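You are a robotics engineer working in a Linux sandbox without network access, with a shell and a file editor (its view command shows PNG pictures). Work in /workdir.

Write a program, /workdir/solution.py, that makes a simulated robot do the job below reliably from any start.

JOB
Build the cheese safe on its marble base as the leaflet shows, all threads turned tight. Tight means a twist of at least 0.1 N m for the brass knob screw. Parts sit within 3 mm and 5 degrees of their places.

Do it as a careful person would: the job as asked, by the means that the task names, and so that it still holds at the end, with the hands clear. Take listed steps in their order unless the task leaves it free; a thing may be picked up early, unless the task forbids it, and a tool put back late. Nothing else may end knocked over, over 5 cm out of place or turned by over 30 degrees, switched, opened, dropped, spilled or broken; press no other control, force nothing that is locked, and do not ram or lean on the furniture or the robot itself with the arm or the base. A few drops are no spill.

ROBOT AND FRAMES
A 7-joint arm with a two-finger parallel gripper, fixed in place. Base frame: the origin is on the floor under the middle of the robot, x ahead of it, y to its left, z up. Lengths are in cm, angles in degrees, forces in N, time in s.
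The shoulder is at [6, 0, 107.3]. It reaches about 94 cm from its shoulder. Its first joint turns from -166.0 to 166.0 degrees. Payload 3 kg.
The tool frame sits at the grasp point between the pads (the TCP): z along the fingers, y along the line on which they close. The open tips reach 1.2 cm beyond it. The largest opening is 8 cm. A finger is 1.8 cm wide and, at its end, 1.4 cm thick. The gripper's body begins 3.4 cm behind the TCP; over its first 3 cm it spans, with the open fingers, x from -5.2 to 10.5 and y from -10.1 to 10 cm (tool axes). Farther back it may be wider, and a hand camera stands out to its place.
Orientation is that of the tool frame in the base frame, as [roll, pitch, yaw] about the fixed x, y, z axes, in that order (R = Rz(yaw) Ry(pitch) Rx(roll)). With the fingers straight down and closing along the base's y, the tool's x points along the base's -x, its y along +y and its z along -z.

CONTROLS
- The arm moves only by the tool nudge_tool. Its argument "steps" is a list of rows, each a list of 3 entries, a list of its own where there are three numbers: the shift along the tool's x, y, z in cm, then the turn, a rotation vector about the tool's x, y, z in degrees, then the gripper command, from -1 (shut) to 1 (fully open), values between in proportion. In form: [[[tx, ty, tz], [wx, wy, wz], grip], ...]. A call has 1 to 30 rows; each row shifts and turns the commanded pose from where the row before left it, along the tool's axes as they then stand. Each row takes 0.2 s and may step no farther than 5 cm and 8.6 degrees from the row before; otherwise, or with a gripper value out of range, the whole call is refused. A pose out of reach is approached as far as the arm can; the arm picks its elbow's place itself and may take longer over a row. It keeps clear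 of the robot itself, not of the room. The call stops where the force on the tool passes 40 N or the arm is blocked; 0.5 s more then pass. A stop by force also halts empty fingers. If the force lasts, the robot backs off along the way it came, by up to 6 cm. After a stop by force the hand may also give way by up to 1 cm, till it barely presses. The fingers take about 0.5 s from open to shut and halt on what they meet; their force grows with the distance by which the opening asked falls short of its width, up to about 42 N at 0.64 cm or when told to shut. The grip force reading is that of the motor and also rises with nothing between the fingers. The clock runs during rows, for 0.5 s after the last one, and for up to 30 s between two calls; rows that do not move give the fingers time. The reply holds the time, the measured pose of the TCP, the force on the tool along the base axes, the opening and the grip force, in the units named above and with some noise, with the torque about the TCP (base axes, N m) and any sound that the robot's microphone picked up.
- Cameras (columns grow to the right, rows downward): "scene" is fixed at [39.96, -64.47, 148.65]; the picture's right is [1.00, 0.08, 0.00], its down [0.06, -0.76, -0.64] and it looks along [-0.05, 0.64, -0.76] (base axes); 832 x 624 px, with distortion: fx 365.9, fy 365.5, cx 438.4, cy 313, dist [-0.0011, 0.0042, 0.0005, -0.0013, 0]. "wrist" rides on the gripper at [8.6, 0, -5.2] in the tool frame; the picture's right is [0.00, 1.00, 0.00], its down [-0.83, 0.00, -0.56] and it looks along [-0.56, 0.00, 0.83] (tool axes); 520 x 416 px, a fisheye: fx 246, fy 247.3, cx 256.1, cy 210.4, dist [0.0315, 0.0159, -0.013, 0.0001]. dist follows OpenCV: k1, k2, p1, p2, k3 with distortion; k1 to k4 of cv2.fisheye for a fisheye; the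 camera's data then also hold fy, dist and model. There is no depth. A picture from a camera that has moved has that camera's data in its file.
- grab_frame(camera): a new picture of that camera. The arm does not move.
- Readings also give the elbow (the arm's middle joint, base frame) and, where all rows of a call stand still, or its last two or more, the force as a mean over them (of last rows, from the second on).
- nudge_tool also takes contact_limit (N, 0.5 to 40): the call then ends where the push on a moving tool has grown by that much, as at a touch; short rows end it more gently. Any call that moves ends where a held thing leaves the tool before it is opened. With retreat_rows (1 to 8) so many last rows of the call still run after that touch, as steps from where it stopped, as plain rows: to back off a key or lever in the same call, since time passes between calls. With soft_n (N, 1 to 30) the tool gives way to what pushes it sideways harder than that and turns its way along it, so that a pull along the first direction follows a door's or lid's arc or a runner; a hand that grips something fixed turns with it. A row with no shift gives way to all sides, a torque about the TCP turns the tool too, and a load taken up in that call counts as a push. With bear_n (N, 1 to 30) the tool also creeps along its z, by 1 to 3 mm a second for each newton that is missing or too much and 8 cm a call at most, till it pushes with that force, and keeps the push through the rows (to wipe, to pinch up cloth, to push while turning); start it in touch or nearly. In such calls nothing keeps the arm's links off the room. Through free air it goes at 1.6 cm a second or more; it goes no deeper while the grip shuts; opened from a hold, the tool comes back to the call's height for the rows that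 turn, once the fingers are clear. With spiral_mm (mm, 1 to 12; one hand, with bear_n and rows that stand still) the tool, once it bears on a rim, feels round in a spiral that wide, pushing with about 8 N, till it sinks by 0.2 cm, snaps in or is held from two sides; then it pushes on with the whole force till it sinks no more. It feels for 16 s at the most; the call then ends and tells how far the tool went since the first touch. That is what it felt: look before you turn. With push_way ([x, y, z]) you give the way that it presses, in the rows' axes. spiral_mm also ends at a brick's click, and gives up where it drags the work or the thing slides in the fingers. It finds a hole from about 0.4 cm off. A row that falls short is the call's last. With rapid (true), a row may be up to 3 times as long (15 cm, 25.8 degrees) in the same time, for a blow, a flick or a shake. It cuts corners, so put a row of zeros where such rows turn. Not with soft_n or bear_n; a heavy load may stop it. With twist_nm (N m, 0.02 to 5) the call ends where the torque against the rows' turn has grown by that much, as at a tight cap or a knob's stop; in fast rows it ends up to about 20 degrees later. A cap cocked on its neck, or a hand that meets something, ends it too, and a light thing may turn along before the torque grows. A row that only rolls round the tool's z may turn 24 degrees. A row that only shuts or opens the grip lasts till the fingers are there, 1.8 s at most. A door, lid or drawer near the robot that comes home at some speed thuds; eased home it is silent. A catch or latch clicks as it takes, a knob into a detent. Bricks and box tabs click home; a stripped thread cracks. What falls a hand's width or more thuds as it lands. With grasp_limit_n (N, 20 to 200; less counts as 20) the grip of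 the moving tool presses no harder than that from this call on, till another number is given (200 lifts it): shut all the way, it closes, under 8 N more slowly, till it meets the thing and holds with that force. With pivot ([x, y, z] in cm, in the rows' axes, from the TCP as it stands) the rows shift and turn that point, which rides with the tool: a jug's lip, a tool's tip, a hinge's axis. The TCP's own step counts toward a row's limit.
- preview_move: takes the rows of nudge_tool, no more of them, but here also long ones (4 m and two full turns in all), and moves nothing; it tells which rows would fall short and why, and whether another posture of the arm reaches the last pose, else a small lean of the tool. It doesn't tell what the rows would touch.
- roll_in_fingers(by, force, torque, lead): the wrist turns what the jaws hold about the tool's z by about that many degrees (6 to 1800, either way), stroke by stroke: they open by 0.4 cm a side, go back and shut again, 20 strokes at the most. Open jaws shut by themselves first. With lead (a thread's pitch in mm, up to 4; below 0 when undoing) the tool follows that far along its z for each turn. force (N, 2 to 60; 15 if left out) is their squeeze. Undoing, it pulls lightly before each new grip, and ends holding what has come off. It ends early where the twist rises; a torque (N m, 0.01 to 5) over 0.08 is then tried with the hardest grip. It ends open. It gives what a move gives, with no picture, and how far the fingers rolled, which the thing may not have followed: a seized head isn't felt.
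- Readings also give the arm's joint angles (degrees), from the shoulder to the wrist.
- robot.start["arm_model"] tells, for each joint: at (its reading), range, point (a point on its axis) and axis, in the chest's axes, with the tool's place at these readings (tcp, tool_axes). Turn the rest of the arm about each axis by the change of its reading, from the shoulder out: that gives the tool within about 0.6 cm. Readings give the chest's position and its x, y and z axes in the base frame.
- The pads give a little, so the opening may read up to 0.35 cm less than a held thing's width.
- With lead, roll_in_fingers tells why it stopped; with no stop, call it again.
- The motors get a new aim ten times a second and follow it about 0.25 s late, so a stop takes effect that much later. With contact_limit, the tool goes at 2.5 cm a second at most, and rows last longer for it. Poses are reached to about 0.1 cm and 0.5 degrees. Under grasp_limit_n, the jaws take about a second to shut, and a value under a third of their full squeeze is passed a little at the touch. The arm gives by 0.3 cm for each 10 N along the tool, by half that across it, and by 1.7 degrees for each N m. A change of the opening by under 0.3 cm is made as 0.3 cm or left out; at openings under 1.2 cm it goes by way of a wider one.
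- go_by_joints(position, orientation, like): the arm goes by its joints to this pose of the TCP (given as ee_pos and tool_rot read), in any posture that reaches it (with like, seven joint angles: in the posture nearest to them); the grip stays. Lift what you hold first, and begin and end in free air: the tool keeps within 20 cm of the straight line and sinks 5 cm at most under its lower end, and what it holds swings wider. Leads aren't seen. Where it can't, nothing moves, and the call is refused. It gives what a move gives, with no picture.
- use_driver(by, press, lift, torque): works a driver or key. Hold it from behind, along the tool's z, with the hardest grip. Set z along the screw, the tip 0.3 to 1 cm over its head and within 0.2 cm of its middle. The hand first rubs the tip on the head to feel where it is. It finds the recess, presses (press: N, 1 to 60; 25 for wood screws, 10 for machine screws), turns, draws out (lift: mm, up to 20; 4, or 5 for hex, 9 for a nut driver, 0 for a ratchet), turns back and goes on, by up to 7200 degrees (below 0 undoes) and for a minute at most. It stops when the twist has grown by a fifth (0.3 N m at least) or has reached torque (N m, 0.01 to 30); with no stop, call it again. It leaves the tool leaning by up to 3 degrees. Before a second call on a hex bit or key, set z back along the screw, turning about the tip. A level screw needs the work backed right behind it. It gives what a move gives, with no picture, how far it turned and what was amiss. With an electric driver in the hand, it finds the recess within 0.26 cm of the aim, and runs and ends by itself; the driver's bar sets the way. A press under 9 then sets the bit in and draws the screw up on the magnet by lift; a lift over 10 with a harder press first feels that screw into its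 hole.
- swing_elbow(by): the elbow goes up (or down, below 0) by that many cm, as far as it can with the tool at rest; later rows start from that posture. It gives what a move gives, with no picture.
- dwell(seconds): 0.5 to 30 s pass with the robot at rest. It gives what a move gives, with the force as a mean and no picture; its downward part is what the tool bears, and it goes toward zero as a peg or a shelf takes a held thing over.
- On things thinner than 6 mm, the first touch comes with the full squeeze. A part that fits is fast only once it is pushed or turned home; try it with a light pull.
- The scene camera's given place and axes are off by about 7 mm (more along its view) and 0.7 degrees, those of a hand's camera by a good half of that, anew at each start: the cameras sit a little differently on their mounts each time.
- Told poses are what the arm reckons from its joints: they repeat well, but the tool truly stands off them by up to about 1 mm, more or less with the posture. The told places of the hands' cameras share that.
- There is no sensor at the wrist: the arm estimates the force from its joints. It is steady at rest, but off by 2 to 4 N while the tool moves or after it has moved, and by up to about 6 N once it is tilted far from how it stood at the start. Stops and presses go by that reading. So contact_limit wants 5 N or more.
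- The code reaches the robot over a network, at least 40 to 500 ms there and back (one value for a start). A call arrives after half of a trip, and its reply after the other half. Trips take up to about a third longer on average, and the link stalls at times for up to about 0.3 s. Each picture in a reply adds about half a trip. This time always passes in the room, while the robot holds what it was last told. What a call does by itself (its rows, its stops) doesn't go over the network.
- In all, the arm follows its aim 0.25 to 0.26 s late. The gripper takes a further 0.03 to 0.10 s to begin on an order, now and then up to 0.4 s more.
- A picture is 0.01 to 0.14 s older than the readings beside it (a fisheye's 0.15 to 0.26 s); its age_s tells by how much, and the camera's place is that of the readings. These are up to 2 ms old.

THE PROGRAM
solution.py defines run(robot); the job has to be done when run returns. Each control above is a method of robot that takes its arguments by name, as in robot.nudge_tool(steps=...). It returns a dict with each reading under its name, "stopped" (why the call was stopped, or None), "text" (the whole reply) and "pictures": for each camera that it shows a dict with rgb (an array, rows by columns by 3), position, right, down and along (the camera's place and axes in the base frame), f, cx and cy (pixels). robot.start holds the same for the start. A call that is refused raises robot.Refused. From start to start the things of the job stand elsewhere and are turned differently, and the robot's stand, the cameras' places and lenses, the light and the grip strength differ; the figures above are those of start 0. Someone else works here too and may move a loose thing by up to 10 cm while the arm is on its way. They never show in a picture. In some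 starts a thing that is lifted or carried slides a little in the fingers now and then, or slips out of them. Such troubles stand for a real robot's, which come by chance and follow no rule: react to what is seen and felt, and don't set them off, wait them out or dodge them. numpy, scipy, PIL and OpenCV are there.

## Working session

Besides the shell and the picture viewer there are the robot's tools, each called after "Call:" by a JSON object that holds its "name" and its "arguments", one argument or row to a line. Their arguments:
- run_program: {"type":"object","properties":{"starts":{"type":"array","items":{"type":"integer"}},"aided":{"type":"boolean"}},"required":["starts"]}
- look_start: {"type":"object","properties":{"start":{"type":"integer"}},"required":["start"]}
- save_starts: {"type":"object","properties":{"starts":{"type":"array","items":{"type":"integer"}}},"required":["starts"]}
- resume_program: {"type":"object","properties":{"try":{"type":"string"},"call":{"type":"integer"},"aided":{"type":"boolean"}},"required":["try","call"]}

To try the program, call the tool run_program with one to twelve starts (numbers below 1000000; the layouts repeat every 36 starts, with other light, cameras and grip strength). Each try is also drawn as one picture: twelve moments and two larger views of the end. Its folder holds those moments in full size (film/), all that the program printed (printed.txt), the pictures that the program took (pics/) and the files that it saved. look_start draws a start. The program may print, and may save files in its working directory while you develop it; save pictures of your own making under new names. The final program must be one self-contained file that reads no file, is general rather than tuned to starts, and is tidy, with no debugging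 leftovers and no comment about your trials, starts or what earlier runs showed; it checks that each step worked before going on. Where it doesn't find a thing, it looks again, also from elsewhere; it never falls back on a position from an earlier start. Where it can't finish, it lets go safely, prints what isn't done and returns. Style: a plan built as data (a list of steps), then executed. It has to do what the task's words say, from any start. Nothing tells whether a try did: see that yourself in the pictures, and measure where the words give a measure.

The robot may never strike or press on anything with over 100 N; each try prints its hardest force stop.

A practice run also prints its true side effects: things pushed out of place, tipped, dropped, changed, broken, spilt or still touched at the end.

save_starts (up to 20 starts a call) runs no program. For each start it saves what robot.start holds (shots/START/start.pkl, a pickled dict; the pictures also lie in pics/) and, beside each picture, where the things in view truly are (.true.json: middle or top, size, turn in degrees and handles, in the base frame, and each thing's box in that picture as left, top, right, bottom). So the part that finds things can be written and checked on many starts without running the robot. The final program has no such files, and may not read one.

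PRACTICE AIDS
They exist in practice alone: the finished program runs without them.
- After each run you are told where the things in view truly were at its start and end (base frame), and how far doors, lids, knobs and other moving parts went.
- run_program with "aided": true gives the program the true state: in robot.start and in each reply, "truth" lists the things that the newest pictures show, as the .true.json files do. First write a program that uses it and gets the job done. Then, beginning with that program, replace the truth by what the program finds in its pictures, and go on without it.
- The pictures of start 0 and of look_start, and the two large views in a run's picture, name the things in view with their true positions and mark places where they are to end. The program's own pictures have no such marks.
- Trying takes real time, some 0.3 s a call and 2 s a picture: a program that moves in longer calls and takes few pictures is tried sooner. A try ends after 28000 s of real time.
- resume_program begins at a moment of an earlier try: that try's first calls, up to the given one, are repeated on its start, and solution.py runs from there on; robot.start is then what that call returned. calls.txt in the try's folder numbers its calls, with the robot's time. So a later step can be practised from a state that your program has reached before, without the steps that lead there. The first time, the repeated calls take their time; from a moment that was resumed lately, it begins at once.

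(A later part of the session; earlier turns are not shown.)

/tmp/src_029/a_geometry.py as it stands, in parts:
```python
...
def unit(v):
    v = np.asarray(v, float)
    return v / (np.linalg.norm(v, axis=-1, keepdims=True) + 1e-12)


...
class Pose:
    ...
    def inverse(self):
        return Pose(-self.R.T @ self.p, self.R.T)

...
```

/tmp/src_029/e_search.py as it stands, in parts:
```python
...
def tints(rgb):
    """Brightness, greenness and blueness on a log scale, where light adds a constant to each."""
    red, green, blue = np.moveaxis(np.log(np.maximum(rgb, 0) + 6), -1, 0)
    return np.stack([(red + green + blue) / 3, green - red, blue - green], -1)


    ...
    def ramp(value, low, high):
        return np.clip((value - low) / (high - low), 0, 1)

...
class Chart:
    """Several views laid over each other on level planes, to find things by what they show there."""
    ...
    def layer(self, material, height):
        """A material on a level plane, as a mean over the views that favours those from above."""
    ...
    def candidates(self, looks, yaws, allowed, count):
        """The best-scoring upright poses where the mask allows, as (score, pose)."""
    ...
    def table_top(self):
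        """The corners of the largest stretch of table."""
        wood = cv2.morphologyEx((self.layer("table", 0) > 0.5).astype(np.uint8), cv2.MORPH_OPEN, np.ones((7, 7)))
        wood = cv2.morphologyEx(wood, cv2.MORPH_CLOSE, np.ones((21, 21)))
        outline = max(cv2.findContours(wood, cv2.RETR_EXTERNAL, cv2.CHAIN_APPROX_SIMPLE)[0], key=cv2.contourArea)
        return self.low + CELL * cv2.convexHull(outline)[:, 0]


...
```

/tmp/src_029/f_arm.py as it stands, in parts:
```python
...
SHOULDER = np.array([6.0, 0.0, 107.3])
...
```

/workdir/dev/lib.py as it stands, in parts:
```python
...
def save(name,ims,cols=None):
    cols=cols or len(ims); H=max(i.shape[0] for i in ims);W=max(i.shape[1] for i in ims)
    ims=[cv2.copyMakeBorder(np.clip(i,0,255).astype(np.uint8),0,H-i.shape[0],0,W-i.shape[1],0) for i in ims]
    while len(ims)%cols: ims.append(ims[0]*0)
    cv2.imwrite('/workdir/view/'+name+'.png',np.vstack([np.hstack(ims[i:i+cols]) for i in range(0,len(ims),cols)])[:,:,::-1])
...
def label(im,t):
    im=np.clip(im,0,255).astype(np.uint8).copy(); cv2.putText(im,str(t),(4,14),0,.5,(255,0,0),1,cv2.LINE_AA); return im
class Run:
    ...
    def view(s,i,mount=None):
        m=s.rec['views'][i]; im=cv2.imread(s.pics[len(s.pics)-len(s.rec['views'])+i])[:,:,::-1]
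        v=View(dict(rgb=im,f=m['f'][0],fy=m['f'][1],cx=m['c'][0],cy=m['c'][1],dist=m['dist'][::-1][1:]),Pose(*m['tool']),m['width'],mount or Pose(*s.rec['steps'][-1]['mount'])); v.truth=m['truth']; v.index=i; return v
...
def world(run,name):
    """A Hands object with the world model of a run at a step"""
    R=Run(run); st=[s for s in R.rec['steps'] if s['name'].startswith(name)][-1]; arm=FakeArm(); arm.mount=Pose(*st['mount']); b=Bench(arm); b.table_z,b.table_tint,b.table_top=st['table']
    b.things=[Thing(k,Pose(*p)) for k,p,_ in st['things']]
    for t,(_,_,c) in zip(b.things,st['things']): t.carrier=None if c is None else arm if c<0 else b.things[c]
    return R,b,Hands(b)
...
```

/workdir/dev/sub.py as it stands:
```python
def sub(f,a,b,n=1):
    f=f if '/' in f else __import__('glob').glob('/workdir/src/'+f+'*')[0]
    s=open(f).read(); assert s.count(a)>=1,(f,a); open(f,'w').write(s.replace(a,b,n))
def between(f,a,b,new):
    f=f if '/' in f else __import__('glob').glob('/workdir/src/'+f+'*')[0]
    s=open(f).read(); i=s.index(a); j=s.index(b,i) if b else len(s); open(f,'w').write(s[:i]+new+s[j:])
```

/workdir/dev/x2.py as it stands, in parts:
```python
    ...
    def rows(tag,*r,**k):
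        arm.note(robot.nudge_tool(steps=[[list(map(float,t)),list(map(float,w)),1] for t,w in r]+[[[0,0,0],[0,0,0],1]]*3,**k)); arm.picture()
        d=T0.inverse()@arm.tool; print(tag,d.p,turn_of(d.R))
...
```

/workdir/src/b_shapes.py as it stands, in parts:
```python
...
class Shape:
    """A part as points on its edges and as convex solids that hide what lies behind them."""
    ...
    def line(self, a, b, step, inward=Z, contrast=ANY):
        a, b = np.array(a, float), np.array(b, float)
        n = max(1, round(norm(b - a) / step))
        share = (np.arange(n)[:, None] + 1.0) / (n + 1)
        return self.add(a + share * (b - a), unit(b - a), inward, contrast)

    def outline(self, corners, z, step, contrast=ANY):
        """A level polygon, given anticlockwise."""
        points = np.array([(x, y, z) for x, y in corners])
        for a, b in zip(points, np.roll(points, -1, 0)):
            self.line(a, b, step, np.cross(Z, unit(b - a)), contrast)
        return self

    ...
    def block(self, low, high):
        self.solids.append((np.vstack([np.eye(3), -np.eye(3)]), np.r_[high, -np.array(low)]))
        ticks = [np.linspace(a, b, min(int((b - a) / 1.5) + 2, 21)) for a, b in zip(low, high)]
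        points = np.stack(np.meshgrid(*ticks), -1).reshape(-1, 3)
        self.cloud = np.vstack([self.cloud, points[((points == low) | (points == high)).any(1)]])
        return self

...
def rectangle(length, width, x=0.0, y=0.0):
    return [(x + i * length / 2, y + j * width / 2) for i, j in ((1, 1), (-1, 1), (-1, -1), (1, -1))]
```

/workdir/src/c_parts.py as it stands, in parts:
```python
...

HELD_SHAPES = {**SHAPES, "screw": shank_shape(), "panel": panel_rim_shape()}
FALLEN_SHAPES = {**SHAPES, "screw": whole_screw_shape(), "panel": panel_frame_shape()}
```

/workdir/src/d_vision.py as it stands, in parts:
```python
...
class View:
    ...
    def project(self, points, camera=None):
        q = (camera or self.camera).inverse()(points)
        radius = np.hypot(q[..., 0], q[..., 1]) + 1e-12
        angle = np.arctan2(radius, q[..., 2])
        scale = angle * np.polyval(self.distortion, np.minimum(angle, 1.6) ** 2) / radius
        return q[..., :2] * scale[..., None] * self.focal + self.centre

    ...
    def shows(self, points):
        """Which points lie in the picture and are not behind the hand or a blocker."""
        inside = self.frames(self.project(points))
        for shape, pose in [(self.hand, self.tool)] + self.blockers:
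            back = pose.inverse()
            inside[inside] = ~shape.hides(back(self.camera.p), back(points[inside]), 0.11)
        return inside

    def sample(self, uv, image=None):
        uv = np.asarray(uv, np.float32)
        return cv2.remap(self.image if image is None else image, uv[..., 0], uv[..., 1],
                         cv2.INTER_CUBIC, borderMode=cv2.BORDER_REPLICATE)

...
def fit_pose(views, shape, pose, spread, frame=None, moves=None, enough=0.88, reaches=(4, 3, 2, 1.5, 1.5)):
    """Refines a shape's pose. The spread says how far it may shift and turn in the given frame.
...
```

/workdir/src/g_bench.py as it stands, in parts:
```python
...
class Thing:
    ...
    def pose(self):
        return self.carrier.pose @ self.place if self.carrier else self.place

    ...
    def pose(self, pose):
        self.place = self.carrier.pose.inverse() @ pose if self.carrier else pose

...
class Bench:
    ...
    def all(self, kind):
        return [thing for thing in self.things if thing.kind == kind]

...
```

View /workdir/view/edge.png

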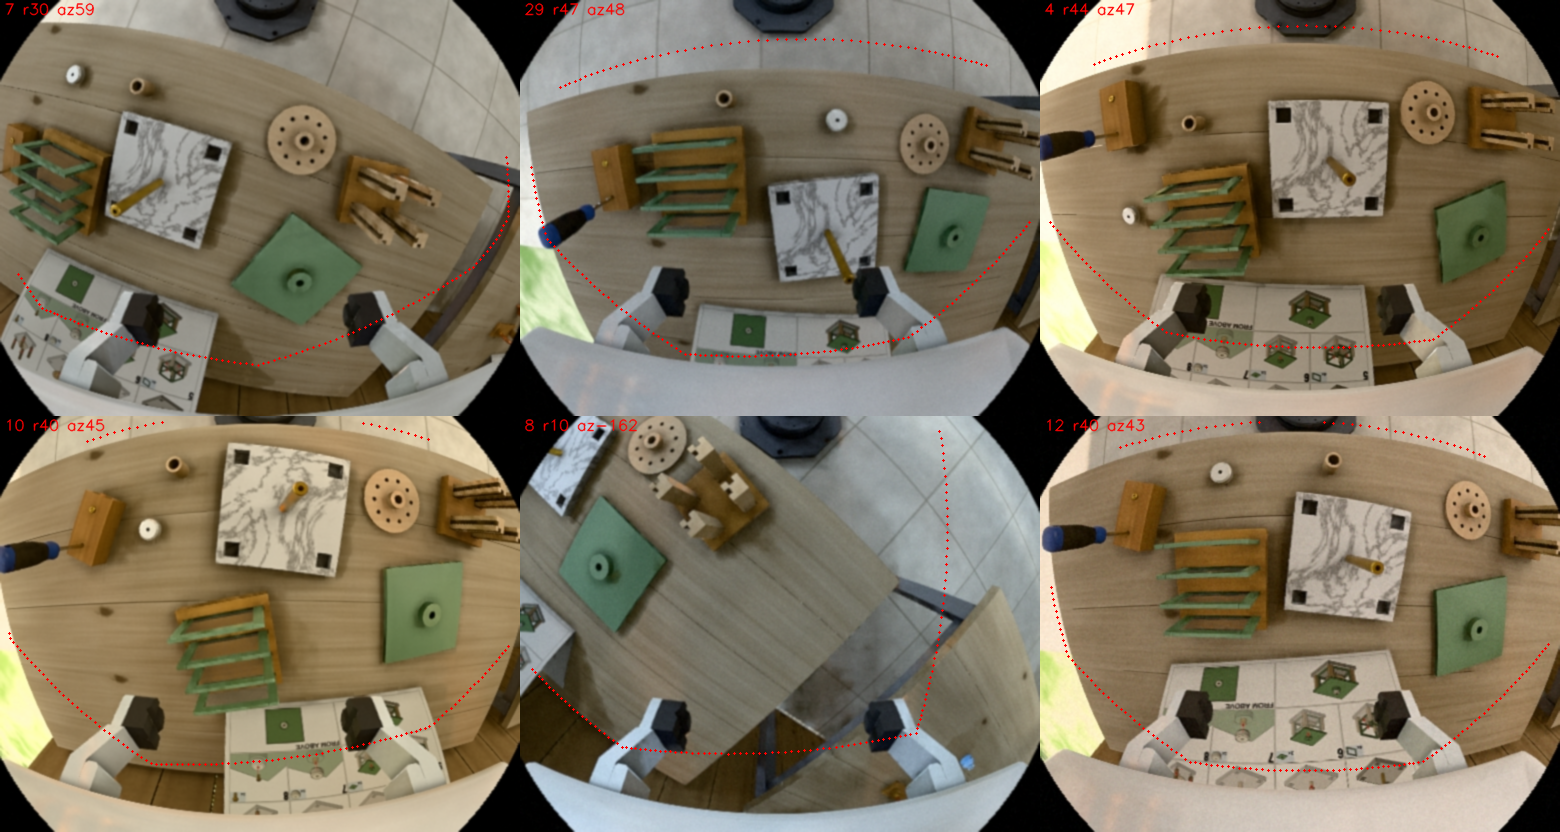

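```bash
cd /workdir; sed -n 1,28p src/e_search.py; sed -n 78,108p src/e_search.py; sed -n 137,185p src/e_search.py; grep -n "table_top" src/*.py | cut -c1-60; cat dev/sv.py
```

```text
# ------------------------------------------------------------------------------------ search

CELL = 0.25


def tints(rgb):
    """Brightness, greenness and blueness on a log scale, where light adds a constant to each."""
    red, green, blue = np.moveaxis(np.log(np.maximum(rgb, 0) + 6), -1, 0)
    return np.stack([(red + green + blue) / 3, green - red, blue - green], -1)


def materials(view, table_tint):
    """How much each pixel looks like each material, from 0 to 255, judged against the table's wood."""
    light, green, blue = np.moveaxis(tints(view.image) - table_tint, -1, 0)

    def ramp(value, low, high):
        return np.clip((value - low) / (high - low), 0, 1)

    lit = ramp(light, -1.3, -0.8)
    shares = {"white": lit * ramp(blue + green, 0.08, 0.2) * ramp(blue, 0.02, 0.1) * ramp(blue, 0.6, 0.45),
              "green": lit * ramp(green - 0.5 * blue, 0.14, 0.28),
              "orange": lit * ramp(blue + green, -0.3, -0.55),
              "blue": ramp(blue, 0.4, 0.6) * ramp(green, 0.1, 0.25),
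              "dark": ramp(light, -0.45, -1.1),
              "beech": ramp(light, -0.3, 0) * ramp(green, -0.015, -0.05) * ramp(blue, -0.35, -0.2),
              "table": lit * ramp(abs(blue), 0.16, 0.08) * ramp(abs(green), 0.12, 0.06)}
    return {name: (255 * share).astype(np.uint8) for name, share in shares.items()}



class Chart:
    """Several views laid over each other on level planes, to find things by what they show there."""

    def __init__(self, views, table_tint, table_z, low, high):
        self.views, self.table_z, self.low = views, table_z, np.round(low)
        ticks = [np.arange(a, b) + 1.5 * CELL for a, b in zip(self.low, high)]
        self.nodes = np.stack(np.meshgrid(*ticks), -1)
        self.size = tuple(round(len(t) / CELL) for t in ticks)
        self.places = self.low + CELL * np.stack(np.meshgrid(*map(np.arange, self.size)), -1)
        self.images = [materials(view, table_tint) for view in views]
        self.layers = {}

    def layer(self, material, height):
        """A material on a level plane, as a mean over the views that favours those from above."""
        if (material, height) not in self.layers:
            points = np.dstack([self.nodes, np.full(self.nodes.shape[:2], self.table_z + height)])
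            total, weights = 0, 2e-3
            for view, image in zip(self.views, self.images):
                steep = np.maximum(unit(view.camera.p - points)[..., 2], 0) ** 4
                shown = steep > 0.002
                shown[shown] = view.shows(points[shown])
                weight = cv2.resize(cv2.erode((steep * shown).astype(np.float32), None), self.size)
                uv = cv2.resize(view.project(points).astype(np.float32), self.size)
                total = total + weight * cv2.remap(image[material], uv, None, cv2.INTER_LINEAR)
                weights = weights + weight
            self.layers[material, height] = total / weights / 255
        return self.layers[material, height]

    def scores(self, looks, yaw):
        return found

    def within(self, points, margin=0.0):
        """The mask of the points' convex outline."""
        mask = np.zeros(self.size[::-1], np.uint8)
        outline = cv2.convexHull(((points[:, :2] - self.low) / CELL).astype(np.int32))
        cv2.fillConvexPoly(mask, outline, 1)
        cv2.polylines(mask, [outline], True, 1, max(1, round(2 * margin / CELL)))
        return mask > 0

    def table_top(self):
        """The corners of the largest stretch of table."""
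        wood = cv2.morphologyEx((self.layer("table", 0) > 0.5).astype(np.uint8), cv2.MORPH_OPEN, np.ones((7, 7)))
        wood = cv2.morphologyEx(wood, cv2.MORPH_CLOSE, np.ones((21, 21)))
        outline = max(cv2.findContours(wood, cv2.RETR_EXTERNAL, cv2.CHAIN_APPROX_SIMPLE)[0], key=cv2.contourArea)
        return self.low + CELL * cv2.convexHull(outline)[:, 0]


def spots_in_reach(nearest, z):
    return np.array([around(r, a, z) for r in range(nearest, 92, 2) for a in np.arange(-30, 100, 1.5)])


def table_height_of(views):
    """The level at which the views agree best in their colours."""
    images = [tints(cv2.GaussianBlur(view.image, (0, 0), 2)) * np.float32([0.3, 1, 1]) for view in views]
    level = spots_in_reach(46, 0)

    def discord(z):
        points = level + z * Z
        seen = np.array([view.shows(points) & (unit(view.camera.p - points)[:, 2] > 0.55) for view in views])
        samples = np.array([view.sample(view.project(points)[None], image)[0]
                            for view, image in zip(views, images)])
        count = np.maximum(seen.sum(0), 1)
        mean = (seen[..., None] * samples).sum(0) / count[:, None]
        return (seen * np.linalg.norm(samples - mean, axis=-1)).sum() / (count - 1).sum()

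    return min(np.arange(58.0, 90.0), key=discord)


def table_tint_of(views, z):
    """The commonest tint on the table's plane within the arm's reach."""
    points = spots_in_reach(56, z)
    samples = np.vstack([tints(view.sample(view.project(points)[None])[0])[
        view.shows(points) & (unit(view.camera.p - points)[:, 2] > 0.7)] for view in views])
    tint = np.median(samples[samples[:, 2] < np.percentile(samples[:, 2], 70)], 0)
    for _ in range(4):
        tint = np.median(samples[(np.abs(samples - tint) < (0.4, 0.06, 0.08)).all(1)], 0)
    return tint

src/e_search.py:147:    def table_top(self):
src/g_bench.py:46:        self.table_z = self.table_tint = s
src/g_bench.py:71:        return cv2.pointPolygonTest(np.flo
src/g_bench.py:202:        span = np.array([(-20, -65), (105
src/g_bench.py:215:        allowed = chart.within(self.table
src/g_bench.py:261:        corners = np.c_[self.table_top, n
src/g_bench.py:321:        for low, high in ((fell[:2] - 22,
src/i_job.py:34:        bench.table_top = chart.table_top()
exec(open('/workdir/dev/lib.py').read())
NAMES={'marble base':'base','beech spacer sleeve':'sleeve','round cheese shelf':'shelf','grooved post':'post','gauze panel':'panel','green safe roof':'roof','white china knob':'knob','brass knob screw':'screw','post holder':'stand','panel holder':'rack','screwdriver holder':'block','cross screwdriver':'driver','leaflet':'leaflet'}
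STARTS=[29,11,19,10,4,7,17,1,2,3,5,6]
def survey_of(s):
    start,out=pickle.load(open(f'/workdir/runs/020_start{s}/survey.pkl','rb'))
    mount=tool_of(start).inverse()@told_camera(start['pictures']['wrist']); V=[]; T={}
    for pic,p,rot,truth,clock in out:
        V.append(View(pic,Pose(p,told_camera(pic).R@mount.R.T),8,mount))
        for t in truth:
            if t['name'] in NAMES: T[NAMES[t['name']]]=Pose.upright([*t['centre'][:2],t['foot_top_z'][0]],t['yaw'])
    return V,T
```

```bash
cd /workdir; cat > dev/t_table.py <<'E'
exec(open('/workdir/dev/lib.py').read())
import time
def table_sides(views, z, inner):
    """The table's rectangle round the inner points"""
    low=np.array([-50,-80]); step=.5
    nodes=np.stack(np.meshgrid(np.arange(-50,125,step),np.arange(-80,125,step),[z]),-1)[:,:,0]
    total,weights=0,1e-6
    for v in views:
        w=np.maximum(unit(v.camera.p-nodes)[...,2],0)**4; sh=w>.01; sh[sh]=v.shows(nodes[sh]); w=w*sh
        total=total+w[...,None]*v.sample(v.project(nodes),tints(v.image)); weights=weights+w
    M=np.float32(total/weights[...,None]); M[weights<.01]=np.nan
    return M,low,step
ims=[]
for s in ['029_start%d'%s for s in (7,29,4,10,8,12,6,28)]+[g.split('/')[-1] for g in glob.glob('/workdir/runs/027*')][:4]:
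    R,b,h=world(s,'slide the sleeve' if s<'027' or s>'028' else 'drop'); V=[R.view(i) for i in range(13)]
    M,low,step=table_sides(V,b.table_z,None)
    l,g,bl=np.moveaxis(np.nan_to_num(M-b.table_tint),-1,0)
    im=np.dstack([128+100*l,128+600*g,128+400*bl]); ims.append(label(im,s))
save('edge',ims,4)
E
python3 dev/t_table.py
```

```text
(no output)
```

View /workdir/view/edge.png

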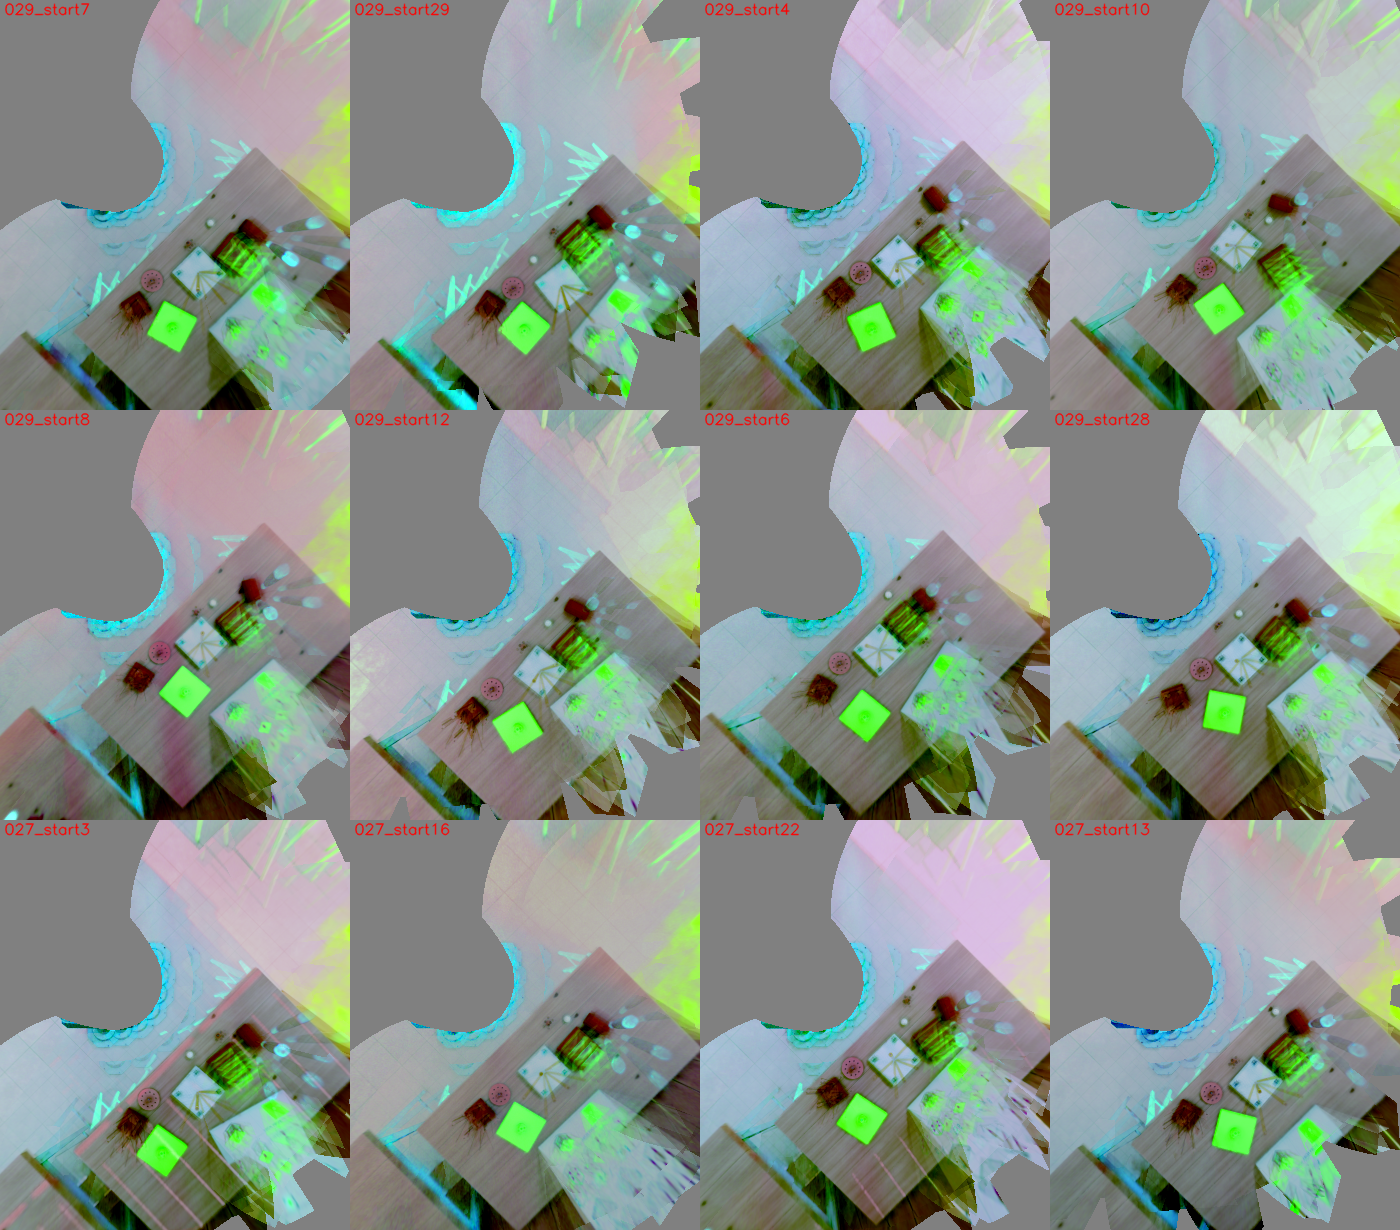

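```bash
cd /workdir; sed -n 29,42p src/e_search.py; sed -n 52,77p src/e_search.py; sed -n 107,138p src/e_search.py
```

```text
def patch(outer, inner=0.0, at=((0, 0),)):
    """Points between two outlines about each centre; an outline is a radius or a rectangle's sides."""
    ticks = np.arange(-100, 101) * CELL
    points = np.stack(np.meshgrid(ticks, ticks), -1).reshape(-1, 2)

    def within(size):
        if np.isscalar(size):
            return np.linalg.norm(points, axis=1) < size
        return (np.abs(points) < np.array(size) / 2).all(1)

    return np.vstack([points[within(outer) & ~within(inner)] + centre for centre in at])



# For each thing: the turn after which it looks the same, the least score that counts as a find, and
# what it shows from above, as (material, height, points, weight).
LOOKS = {
    "base": (90, 0.2, [("white", SLAB, patch((17.8, 17.8), 6.5), 0.9),
                        ("white", SLAB, patch((23, 23), (20, 20)), -0.9),
                        ("dark", SLAB, patch((1.6, 1.6), at=CORNERS), 0.3)]),
    "roof": (90, 0.5, [("green", ROOF_PLATE, patch((17.5, 17.5)), 1.0),
                       ("green", ROOF_PLATE, patch((22, 22), (19, 19)), -0.8)]),
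    "rack": (180, 0.2, [("orange", RACK_HIGH, patch((14.6, 15.6)), 0.7),
                        ("orange", RACK_HIGH, patch((19, 20), (16.5, 17.5)), -0.5),
                        ("green", SEAT + PANEL_HIGH, patch((12.5, 0.6), at=SLOTS), 0.6)]),
    "block": (360, 0.4, [("orange", BLOCK_HIGH, patch((5.6, 10.6)), 0.8),
                         ("orange", BLOCK_HIGH, patch((9, 14), (7, 12)), -0.5),
                         ("blue", 20.0, patch(1.3, at=[(0, 3.2)]), 0.7)]),
    "stand": (90, 0.2, [("orange", SLAB, patch((10.6, 10.6)), 0.8),
                        ("orange", SLAB, patch((15, 15), (12.5, 12.5)), -0.8),
                        ("beech", SEAT + POST_HIGH, patch((1.8, 1.8), at=PITS), 0.3)]),
    "shelf": (36, 0.25, [("beech", 0.6, patch(5.2, 2), 0.5), ("beech", 0.6, patch(7, 5.8), -0.5),
                        ("dark", 0.6, patch(0.3, at=[3.6 * toward(a)[:2] for a in range(0, 360, 36)]), 0.5),
                        ("dark", 0.6, patch(5.2, 2), -0.8), ("dark", SHELF_HIGH, patch(0.6), 0.4)]),
    "leaflet": (360, 0.45, leaflet_looks()),
    "knob": (0, 0.4, [("white", KNOB_HIGH, patch(1.5, 0.5), 1.0), ("white", KNOB_HIGH, patch(3.8, 2.6), -1.2)]),
    "sleeve": (0, 0.3, [("dark", SLEEVE_HIGH, patch(0.6), 1.0), ("dark", SLEEVE_HIGH, patch(1.2, 0.9), -0.9),
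                        ("beech", SLEEVE_HIGH, patch(1.2, 0.9), 0.3)]),
}

    def scores(self, looks, yaw):
        """How well a thing with that heading would explain the pictures, for each place."""
        kernels = {}
        for material, height, points, weight in looks:
            cells = np.round(points @ turn(yaw * Z)[:2, :2].T / CELL).astype(int)
            kernels.setdefault((material, height), []).append(np.c_[cells, np.full(len(cells), weight / len(cells))])
        total = 0
        for key, entries in kernels.items():
            entries = np.vstack(entries)
            cells = entries[:, :2].astype(int)
            half = np.abs(cells).max(0)
            kernel = np.zeros(2 * half[::-1] + 1, np.float32)
            np.add.at(kernel, tuple((cells + half).T[::-1]), entries[:, 2])
            total = total + cv2.filter2D(self.layer(*key), -1, kernel, borderType=cv2.BORDER_CONSTANT)
        return total

    def candidates(self, looks, yaws, allowed, count):
        """The best-scoring upright poses where the mask allows, as (score, pose)."""
        best, best_yaw = np.full(self.size[::-1], -9.0), np.zeros(self.size[::-1])
        for yaw in yaws:
            score = self.scores(looks, yaw)
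            best_yaw[score > best] = yaw
            best = np.maximum(best, score)
        best[~allowed] = -9
        found = []
        for _ in range(count):
            at = np.unravel_index(best.argmax(), best.shape)
            found.append((best[at], Pose.upright([*self.places[at], self.table_z], best_yaw[at])))
            best[np.linalg.norm(self.places - self.places[at], axis=-1) < 3] = -9
        return found
```

```bash
cd /workdir; cat > /tmp/ed.py <<'E'
exec(open('/workdir/dev/sub.py').read())
sub('e_s','''              "table": lit * ramp(abs(blue), 0.16, 0.08) * ramp(abs(green), 0.12, 0.06)}''','''              "light": ramp(light, -1.5, 1.5), "cool": ramp(blue, -0.6, 0.6)}''')
between('e_s','    def table_top(self):','\n\ndef spots_in_reach','''    def table_pose(self):
        """Where the table's outline shows best."""
        slope = sum(np.hypot(*np.gradient(cv2.GaussianBlur(self.layer(material, 0), (0, 0), 3)))
                    for material in ("light", "cool"))
        self.layers["edge", 0] = slope / (slope + 0.005)
        ahead = self.places[..., 0] > 25
        return self.candidates([("edge", 0, TABLE.rows[:, :2], 1.0)], range(180), ahead, 1)[0][1]
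''')
sub('c_','HELD_SHAPES = ','TABLE = Shape().outline(rectangle(130, 75), 0, 1.5).block((-65, -37.5, -3), (65, 37.5, 0))\nHELD_SHAPES = ')
E
python3 /tmp/ed.py; cat > dev/t_table.py <<'E'
exec(open('/workdir/dev/lib.py').read())
import time
ims=[]
for s in ['029_start%d'%s for s in (7,29,4,10,8,12,6,28)]+[g.split('/')[-1] for g in glob.glob('/workdir/runs/027*')]+['025_start0']:
    R=Run(s); st=R.rec['steps'][2]; R,b,h=world(s,st['name']); V=[R.view(i) for i in range(13)]; t0=time.time()
    ch=Chart(V,b.table_tint,b.table_z,np.array((-20,-65)),(105,105)); p=ch.table_pose(); t1=time.time()
    for v in V: v.blockers=[(t.shape,t.pose) for t in b.things]
    W=[v for v in V if (np.abs(p.inverse()(v.camera.p)[:2])<(65,37.5)).all()]
    f=fit_pose(W,TABLE,p,(1,1,0,0,0,1),reaches=(7,5,4,3,2,1.5)); out=[]
    C=rectangle(130,75)
    for a,c in zip(C,C[1:]+C[:1]):
        n=np.cross(Z,unit(np.r_[c,0]-np.r_[a,0])); sh=Shape().line((*a,0),(*c,0),1.5,n)
        g=fit_pose(W,sh,f.pose,(*(np.abs(n[:2])>.5),0,0,0,0),reaches=(7,5,4,3,2,1.5)); out.append('%.2f(q%.1f n%d)'%(-g.x[:3]@n,g.quality,g.count))
    print(s,p.p,'%.1f'%p.yaw,f.x,'q%.2f'%f.quality,len(W),*out,'t%.0f'%(t1-t0),'front r %.1f'%(abs(f.pose.inverse()(SHOULDER)[1])-37.5))
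E
python3 dev/t_table.py
```

```text
029_start7 [63.    34.    74.016] 100.0 [-0.683 -0.118  0.     0.     0.    -0.611] q0.19 10 0.10(q0.2 n180) 0.05(q0.1 n223) 0.17(q0.3 n327) -1.67(q0.4 n77) t7 front r 24.4
029_start29 [53.5    9.    74.014] 92.0 [-0.176 -0.039  0.     0.     0.    -0.387] q0.28 11 -0.00(q0.2 n143) 0.07(q0.2 n103) 0.14(q0.3 n443) 0.33(q0.3 n96) t6 front r 10.3
029_start4 [37.25  30.5   74.014] 61.0 [-0.395  0.04   0.     0.     0.    -0.697] q0.27 11 -0.59(q0.2 n199) 0.02(q0.2 n21) -0.69(q0.2 n280) -0.17(q0.5 n145) t6 front r -25.5
029_start10 [58.25  58.5   74.014] 135.0 [ 0.007 -1.018  0.     0.     0.     0.108] q0.82 5 -0.00(q0.9 n198) -0.02(q1.0 n113) -3.01(q1.0 n99) -0.04(q1.0 n100) t6 front r 41.8
029_start8 [62.25  48.    74.006] 135.0 [ 0.088 -0.636  0.     0.     0.     0.066] q0.82 7 -0.00(q1.0 n252) -0.10(q1.0 n104) -3.09(q1.0 n168) -0.08(q1.0 n175) t9 front r 36.8
029_start12 [55.25  62.25  74.079] 135.0 [ 0.05  -0.598  0.     0.     0.    -0.115] q0.73 5 -0.00(q0.7 n216) 0.09(q0.8 n105) -2.60(q0.5 n46) 0.07(q1.0 n64) t9 front r 41.9
029_start6 [51.75  52.    73.993] 135.0 [ 0.109 -0.126  0.     0.     0.     0.189] q0.86 9 -0.00(q1.0 n337) -0.05(q0.9 n185) -2.97(q1.0 n187) -0.10(q1.0 n161) t9 front r 31.8
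029_start28 [55.25  55.25  74.028] 135.0 [ 0.072 -0.442  0.     0.     0.    -0.104] q0.81 7 -0.00(q0.9 n274) -0.04(q0.9 n160) -3.04(q1.0 n178) -0.09(q1.0 n136) t9 front r 36.8
027_start3 [33.25  63.    73.998] 2.0 [-0.277  0.096  0.     0.     0.     0.033] q0.24 6 -0.01(q0.3 n274) -0.18(q0.3 n107) 0.05(q0.3 n159) -0.34(q0.4 n30) t9 front r 24.6
027_start16 [55.    55.25  73.998] 135.0 [-0.06  -0.57   0.     0.     0.     0.101] q0.84 7 -0.00(q1.0 n254) -0.04(q1.0 n153) -3.14(q1.0 n176) -0.08(q1.0 n134) t9 front r 36.8
027_start22 [58.5   52.    74.017] 135.0 [-0.502 -0.486  0.     0.     0.    -0.093] q0.87 7 0.00(q1.0 n256) -0.04(q0.9 n127) -2.96(q1.0 n150) -0.02(q1.0 n158) t9 front r 36.9
027_start13 [34.75  63.25  73.949] 2.0 [-0.499 -0.072  0.     0.     0.     0.33 ] q0.22 6 -0.36(q0.2 n213) 0.75(q0.2 n107) -0.02(q0.2 n168) 0.58(q0.6 n46) t9 front r 24.5
027_start19 [62.25  48.5   74.032] 135.0 [-0.433 -0.269  0.     0.     0.    -0.109] q0.79 7 -0.00(q1.0 n233) -0.25(q0.9 n99) -3.14(q1.0 n150) -0.03(q1.0 n172) t9 front r 36.8
027_start8 [62.5   48.    74.007] 135.0 [ 0.254 -0.465  0.     0.     0.     0.064] q0.82 7 -0.00(q1.0 n252) -0.08(q1.0 n103) -3.06(q1.0 n170) -0.07(q1.0 n175) t8 front r 36.9
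027_start28 [55.25  55.25  74.003] 135.0 [ 0.26  -0.407  0.     0.     0.     0.17 ] q0.83 7 -0.00(q0.9 n273) -0.04(q0.9 n160) -3.05(q1.0 n180) -0.10(q1.0 n143) t7 front r 36.8
027_start25 [55.25  48.25  73.961] 135.0 [-0.231 -0.325  0.     0.     0.    -0.003] q0.79 9 0.00(q1.0 n317) -0.19(q1.0 n167) -3.12(q1.0 n232) -0.05(q1.0 n195) t7 front r 31.8
025_start0 [59.5   12.5   74.008] 85.0 [ 0.551 -0.249  0.     0.     0.     0.4  ] q0.31 10 -0.22(q0.2 n168) 0.24(q0.1 n104) -0.09(q0.4 n318) 0.32(q0.3 n219) t8 front r 15.1
```

```bash
cd /workdir; cat > /tmp/ed.py <<'E'
exec(open('/workdir/dev/sub.py').read())
sub('c_','rectangle(130, 75), 0, 1.5).block((-65, -37.5, -3), (65, 37.5, 0))','rectangle(130, 72), 0, 1.5).block((-65, -36, -3), (65, 36, 0))')
between('e_s','        self.layers["edge", 0] =','\n\ndef spots_in_reach','''        self.layers["edge", 0] = slope / (slope + 0.005)
        rim, inward = TABLE.rows[:, :2], TABLE.rows[:, 6:8]
        looks = [("edge", 0, rim, 1.0), ("edge", 0, np.vstack([rim + by * inward for by in (2.5, 4)]), -1.0)]
        return self.candidates(looks, range(180), self.places[..., 0] > 25, 1)[0][1]
''')
sub('/workdir/dev/t_table.py','130,75','130,72'); sub('/workdir/dev/t_table.py','37.5','36',5)
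sub('/workdir/dev/t_table.py',"p=ch.table_pose();","cand=ch.candidates; ch.candidates=lambda l,y,a,c:(lambda r:(print([round(float(e[0]),2) for e in r],end=' '),r)[1])(cand(l,y,a,4)); p=ch.table_pose();")
E
python3 /tmp/ed.py; python3 dev/t_table.py | cut -c1-200
```

```text
[0.21, 0.12, 0.12, 0.11] 029_start7 [57.25  64.5   74.016] 135.0 [-0.056 -1.004  0.     0.     0.    -0.008] q0.98 5 0.00(q1.0 n247) -0.01(q1.0 n104) 0.02(q1.0 n98) -0.01(q1.0 n80) t7 front r 46.9
[0.17, 0.1, 0.1, 0.1] 029_start29 [60.75  67.75  74.014] 135.0 [ 0.17  -1.242  0.     0.     0.     0.074] q0.98 3 -0.00(q1.0 n180) -0.00(q1.0 n46) 0.00(q0.0 n0) -0.01(q1.0 n33) t5 front r 51.9
[0.16, 0.12, 0.1, 0.1] 029_start4 [60.5   61.    74.014] 135.0 [-0.178 -1.149  0.     0.     0.     0.086] q0.98 5 -0.00(q1.0 n255) -0.02(q1.0 n104) 0.00(q1.0 n48) -0.07(q1.0 n87) t5 front r 46.8
[0.22, 0.13, 0.13, 0.12] 029_start10 [57.25  57.75  74.014] 135.0 [-0.175 -0.752  0.     0.     0.     0.094] q0.95 5 -0.00(q0.9 n198) -0.02(q1.0 n109) -0.02(q1.0 n99) -0.04(q1.0 n97) t5 front r 41.8
[0.22, 0.14, 0.13, 0.13] 029_start8 [61.5   47.    74.006] 135.0 [ 0.26  -0.361  0.     0.     0.     0.066] q0.98 7 -0.01(q1.0 n252) -0.10(q1.0 n101) -0.08(q1.0 n168) -0.08(q1.0 n167) t6 front r 36.8
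[0.24, 0.15, 0.13, 0.13] 029_start12 [54.25  61.25  74.079] 135.0 [ 0.052 -0.516  0.     0.     0.    -0.117] q0.75 5 0.00(q0.7 n216) 0.09(q0.8 n105) 0.25(q0.5 n47) 0.06(q1.0 n62) t5 front r 41.9
[0.28, 0.16, 0.16, 0.16] 029_start6 [50.5   51.    73.993] 135.0 [-0.071 -0.218  0.     0.     0.     0.182] q0.98 9 0.00(q1.0 n337) -0.05(q0.9 n181) 0.01(q1.0 n187) -0.10(q1.0 n156) t5 front r 31.8
[0.23, 0.13, 0.13, 0.12] 029_start28 [54.25  54.25  74.028] 135.0 [ 0.067 -0.339  0.     0.     0.    -0.145] q0.90 7 -0.01(q0.9 n274) -0.05(q0.9 n151) -0.05(q1.0 n178) -0.09(q1.0 n132) t5 front r 36.
[0.11, 0.1, 0.1, 0.09] 027_start3 [57.5   64.75  73.998] 135.0 [-0.07  -0.76   0.     0.     0.     0.106] q0.79 5 -0.02(q0.6 n254) 0.00(q1.0 n99) -0.13(q1.0 n57) 0.01(q1.0 n70) t5 front r 47.0
[0.25, 0.17, 0.16, 0.15] 027_start16 [54.25  54.25  73.998] 135.0 [ 0.112 -0.285  0.     0.     0.     0.088] q0.98 7 -0.02(q1.0 n254) -0.04(q1.0 n146) -0.12(q1.0 n176) -0.08(q1.0 n126) t6 front r 36.
[0.22, 0.12, 0.12, 0.12] 027_start22 [58.25  51.    74.017] 135.0 [ 0.032  0.126  0.     0.     0.    -0.086] q0.99 7 0.00(q1.0 n256) -0.04(q0.9 n122) 0.03(q1.0 n150) -0.02(q1.0 n151) t5 front r 36.9
[0.17, 0.12, 0.1, 0.1] 027_start13 [61.    60.5   73.949] 135.0 [ 0.231 -1.114  0.     0.     0.    -0.072] q0.98 5 -0.00(q1.0 n251) -0.01(q1.0 n86) 0.14(q1.0 n24) -0.02(q1.0 n71) t6 front r 46.8
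[0.21, 0.12, 0.12, 0.11] 027_start19 [61.5   47.25  74.032] 135.0 [-0.074 -0.165  0.     0.     0.    -0.104] q0.92 7 -0.02(q1.0 n233) -0.26(q0.9 n95) -0.13(q1.0 n150) -0.03(q1.0 n165) t6 front r 36.8
[0.22, 0.14, 0.13, 0.13] 027_start8 [61.5   47.    74.007] 135.0 [ 0.255 -0.371  0.     0.     0.     0.068] q0.98 7 -0.01(q1.0 n252) -0.08(q1.0 n100) -0.06(q1.0 n170) -0.07(q1.0 n167) t6 front r 36.8
[0.23, 0.13, 0.13, 0.13] 027_start28 [54.    54.5   74.003] 135.0 [-0.098 -0.31   0.     0.     0.     0.136] q0.96 7 -0.01(q1.0 n273) -0.03(q1.0 n152) -0.06(q1.0 n180) -0.11(q1.0 n138) t6 front r 36.
[0.29, 0.18, 0.17, 0.17] 027_start25 [54.25  47.25  73.961] 135.0 [-0.235 -0.231  0.     0.     0.    -0.004] q0.95 9 -0.01(q1.0 n317) -0.19(q1.0 n158) -0.12(q1.0 n231) -0.05(q1.0 n185) t6 front r 31.
[0.2, 0.13, 0.13, 0.12] 025_start0 [81.75  -5.    74.008] 90.0 [ 0.048 -0.322  0.     0.     0.    -0.003] q0.99 5 0.00(q1.0 n177) -0.16(q1.0 n42) 0.04(q1.0 n99) -0.02(q1.0 n143) t7 front r 40.1
```

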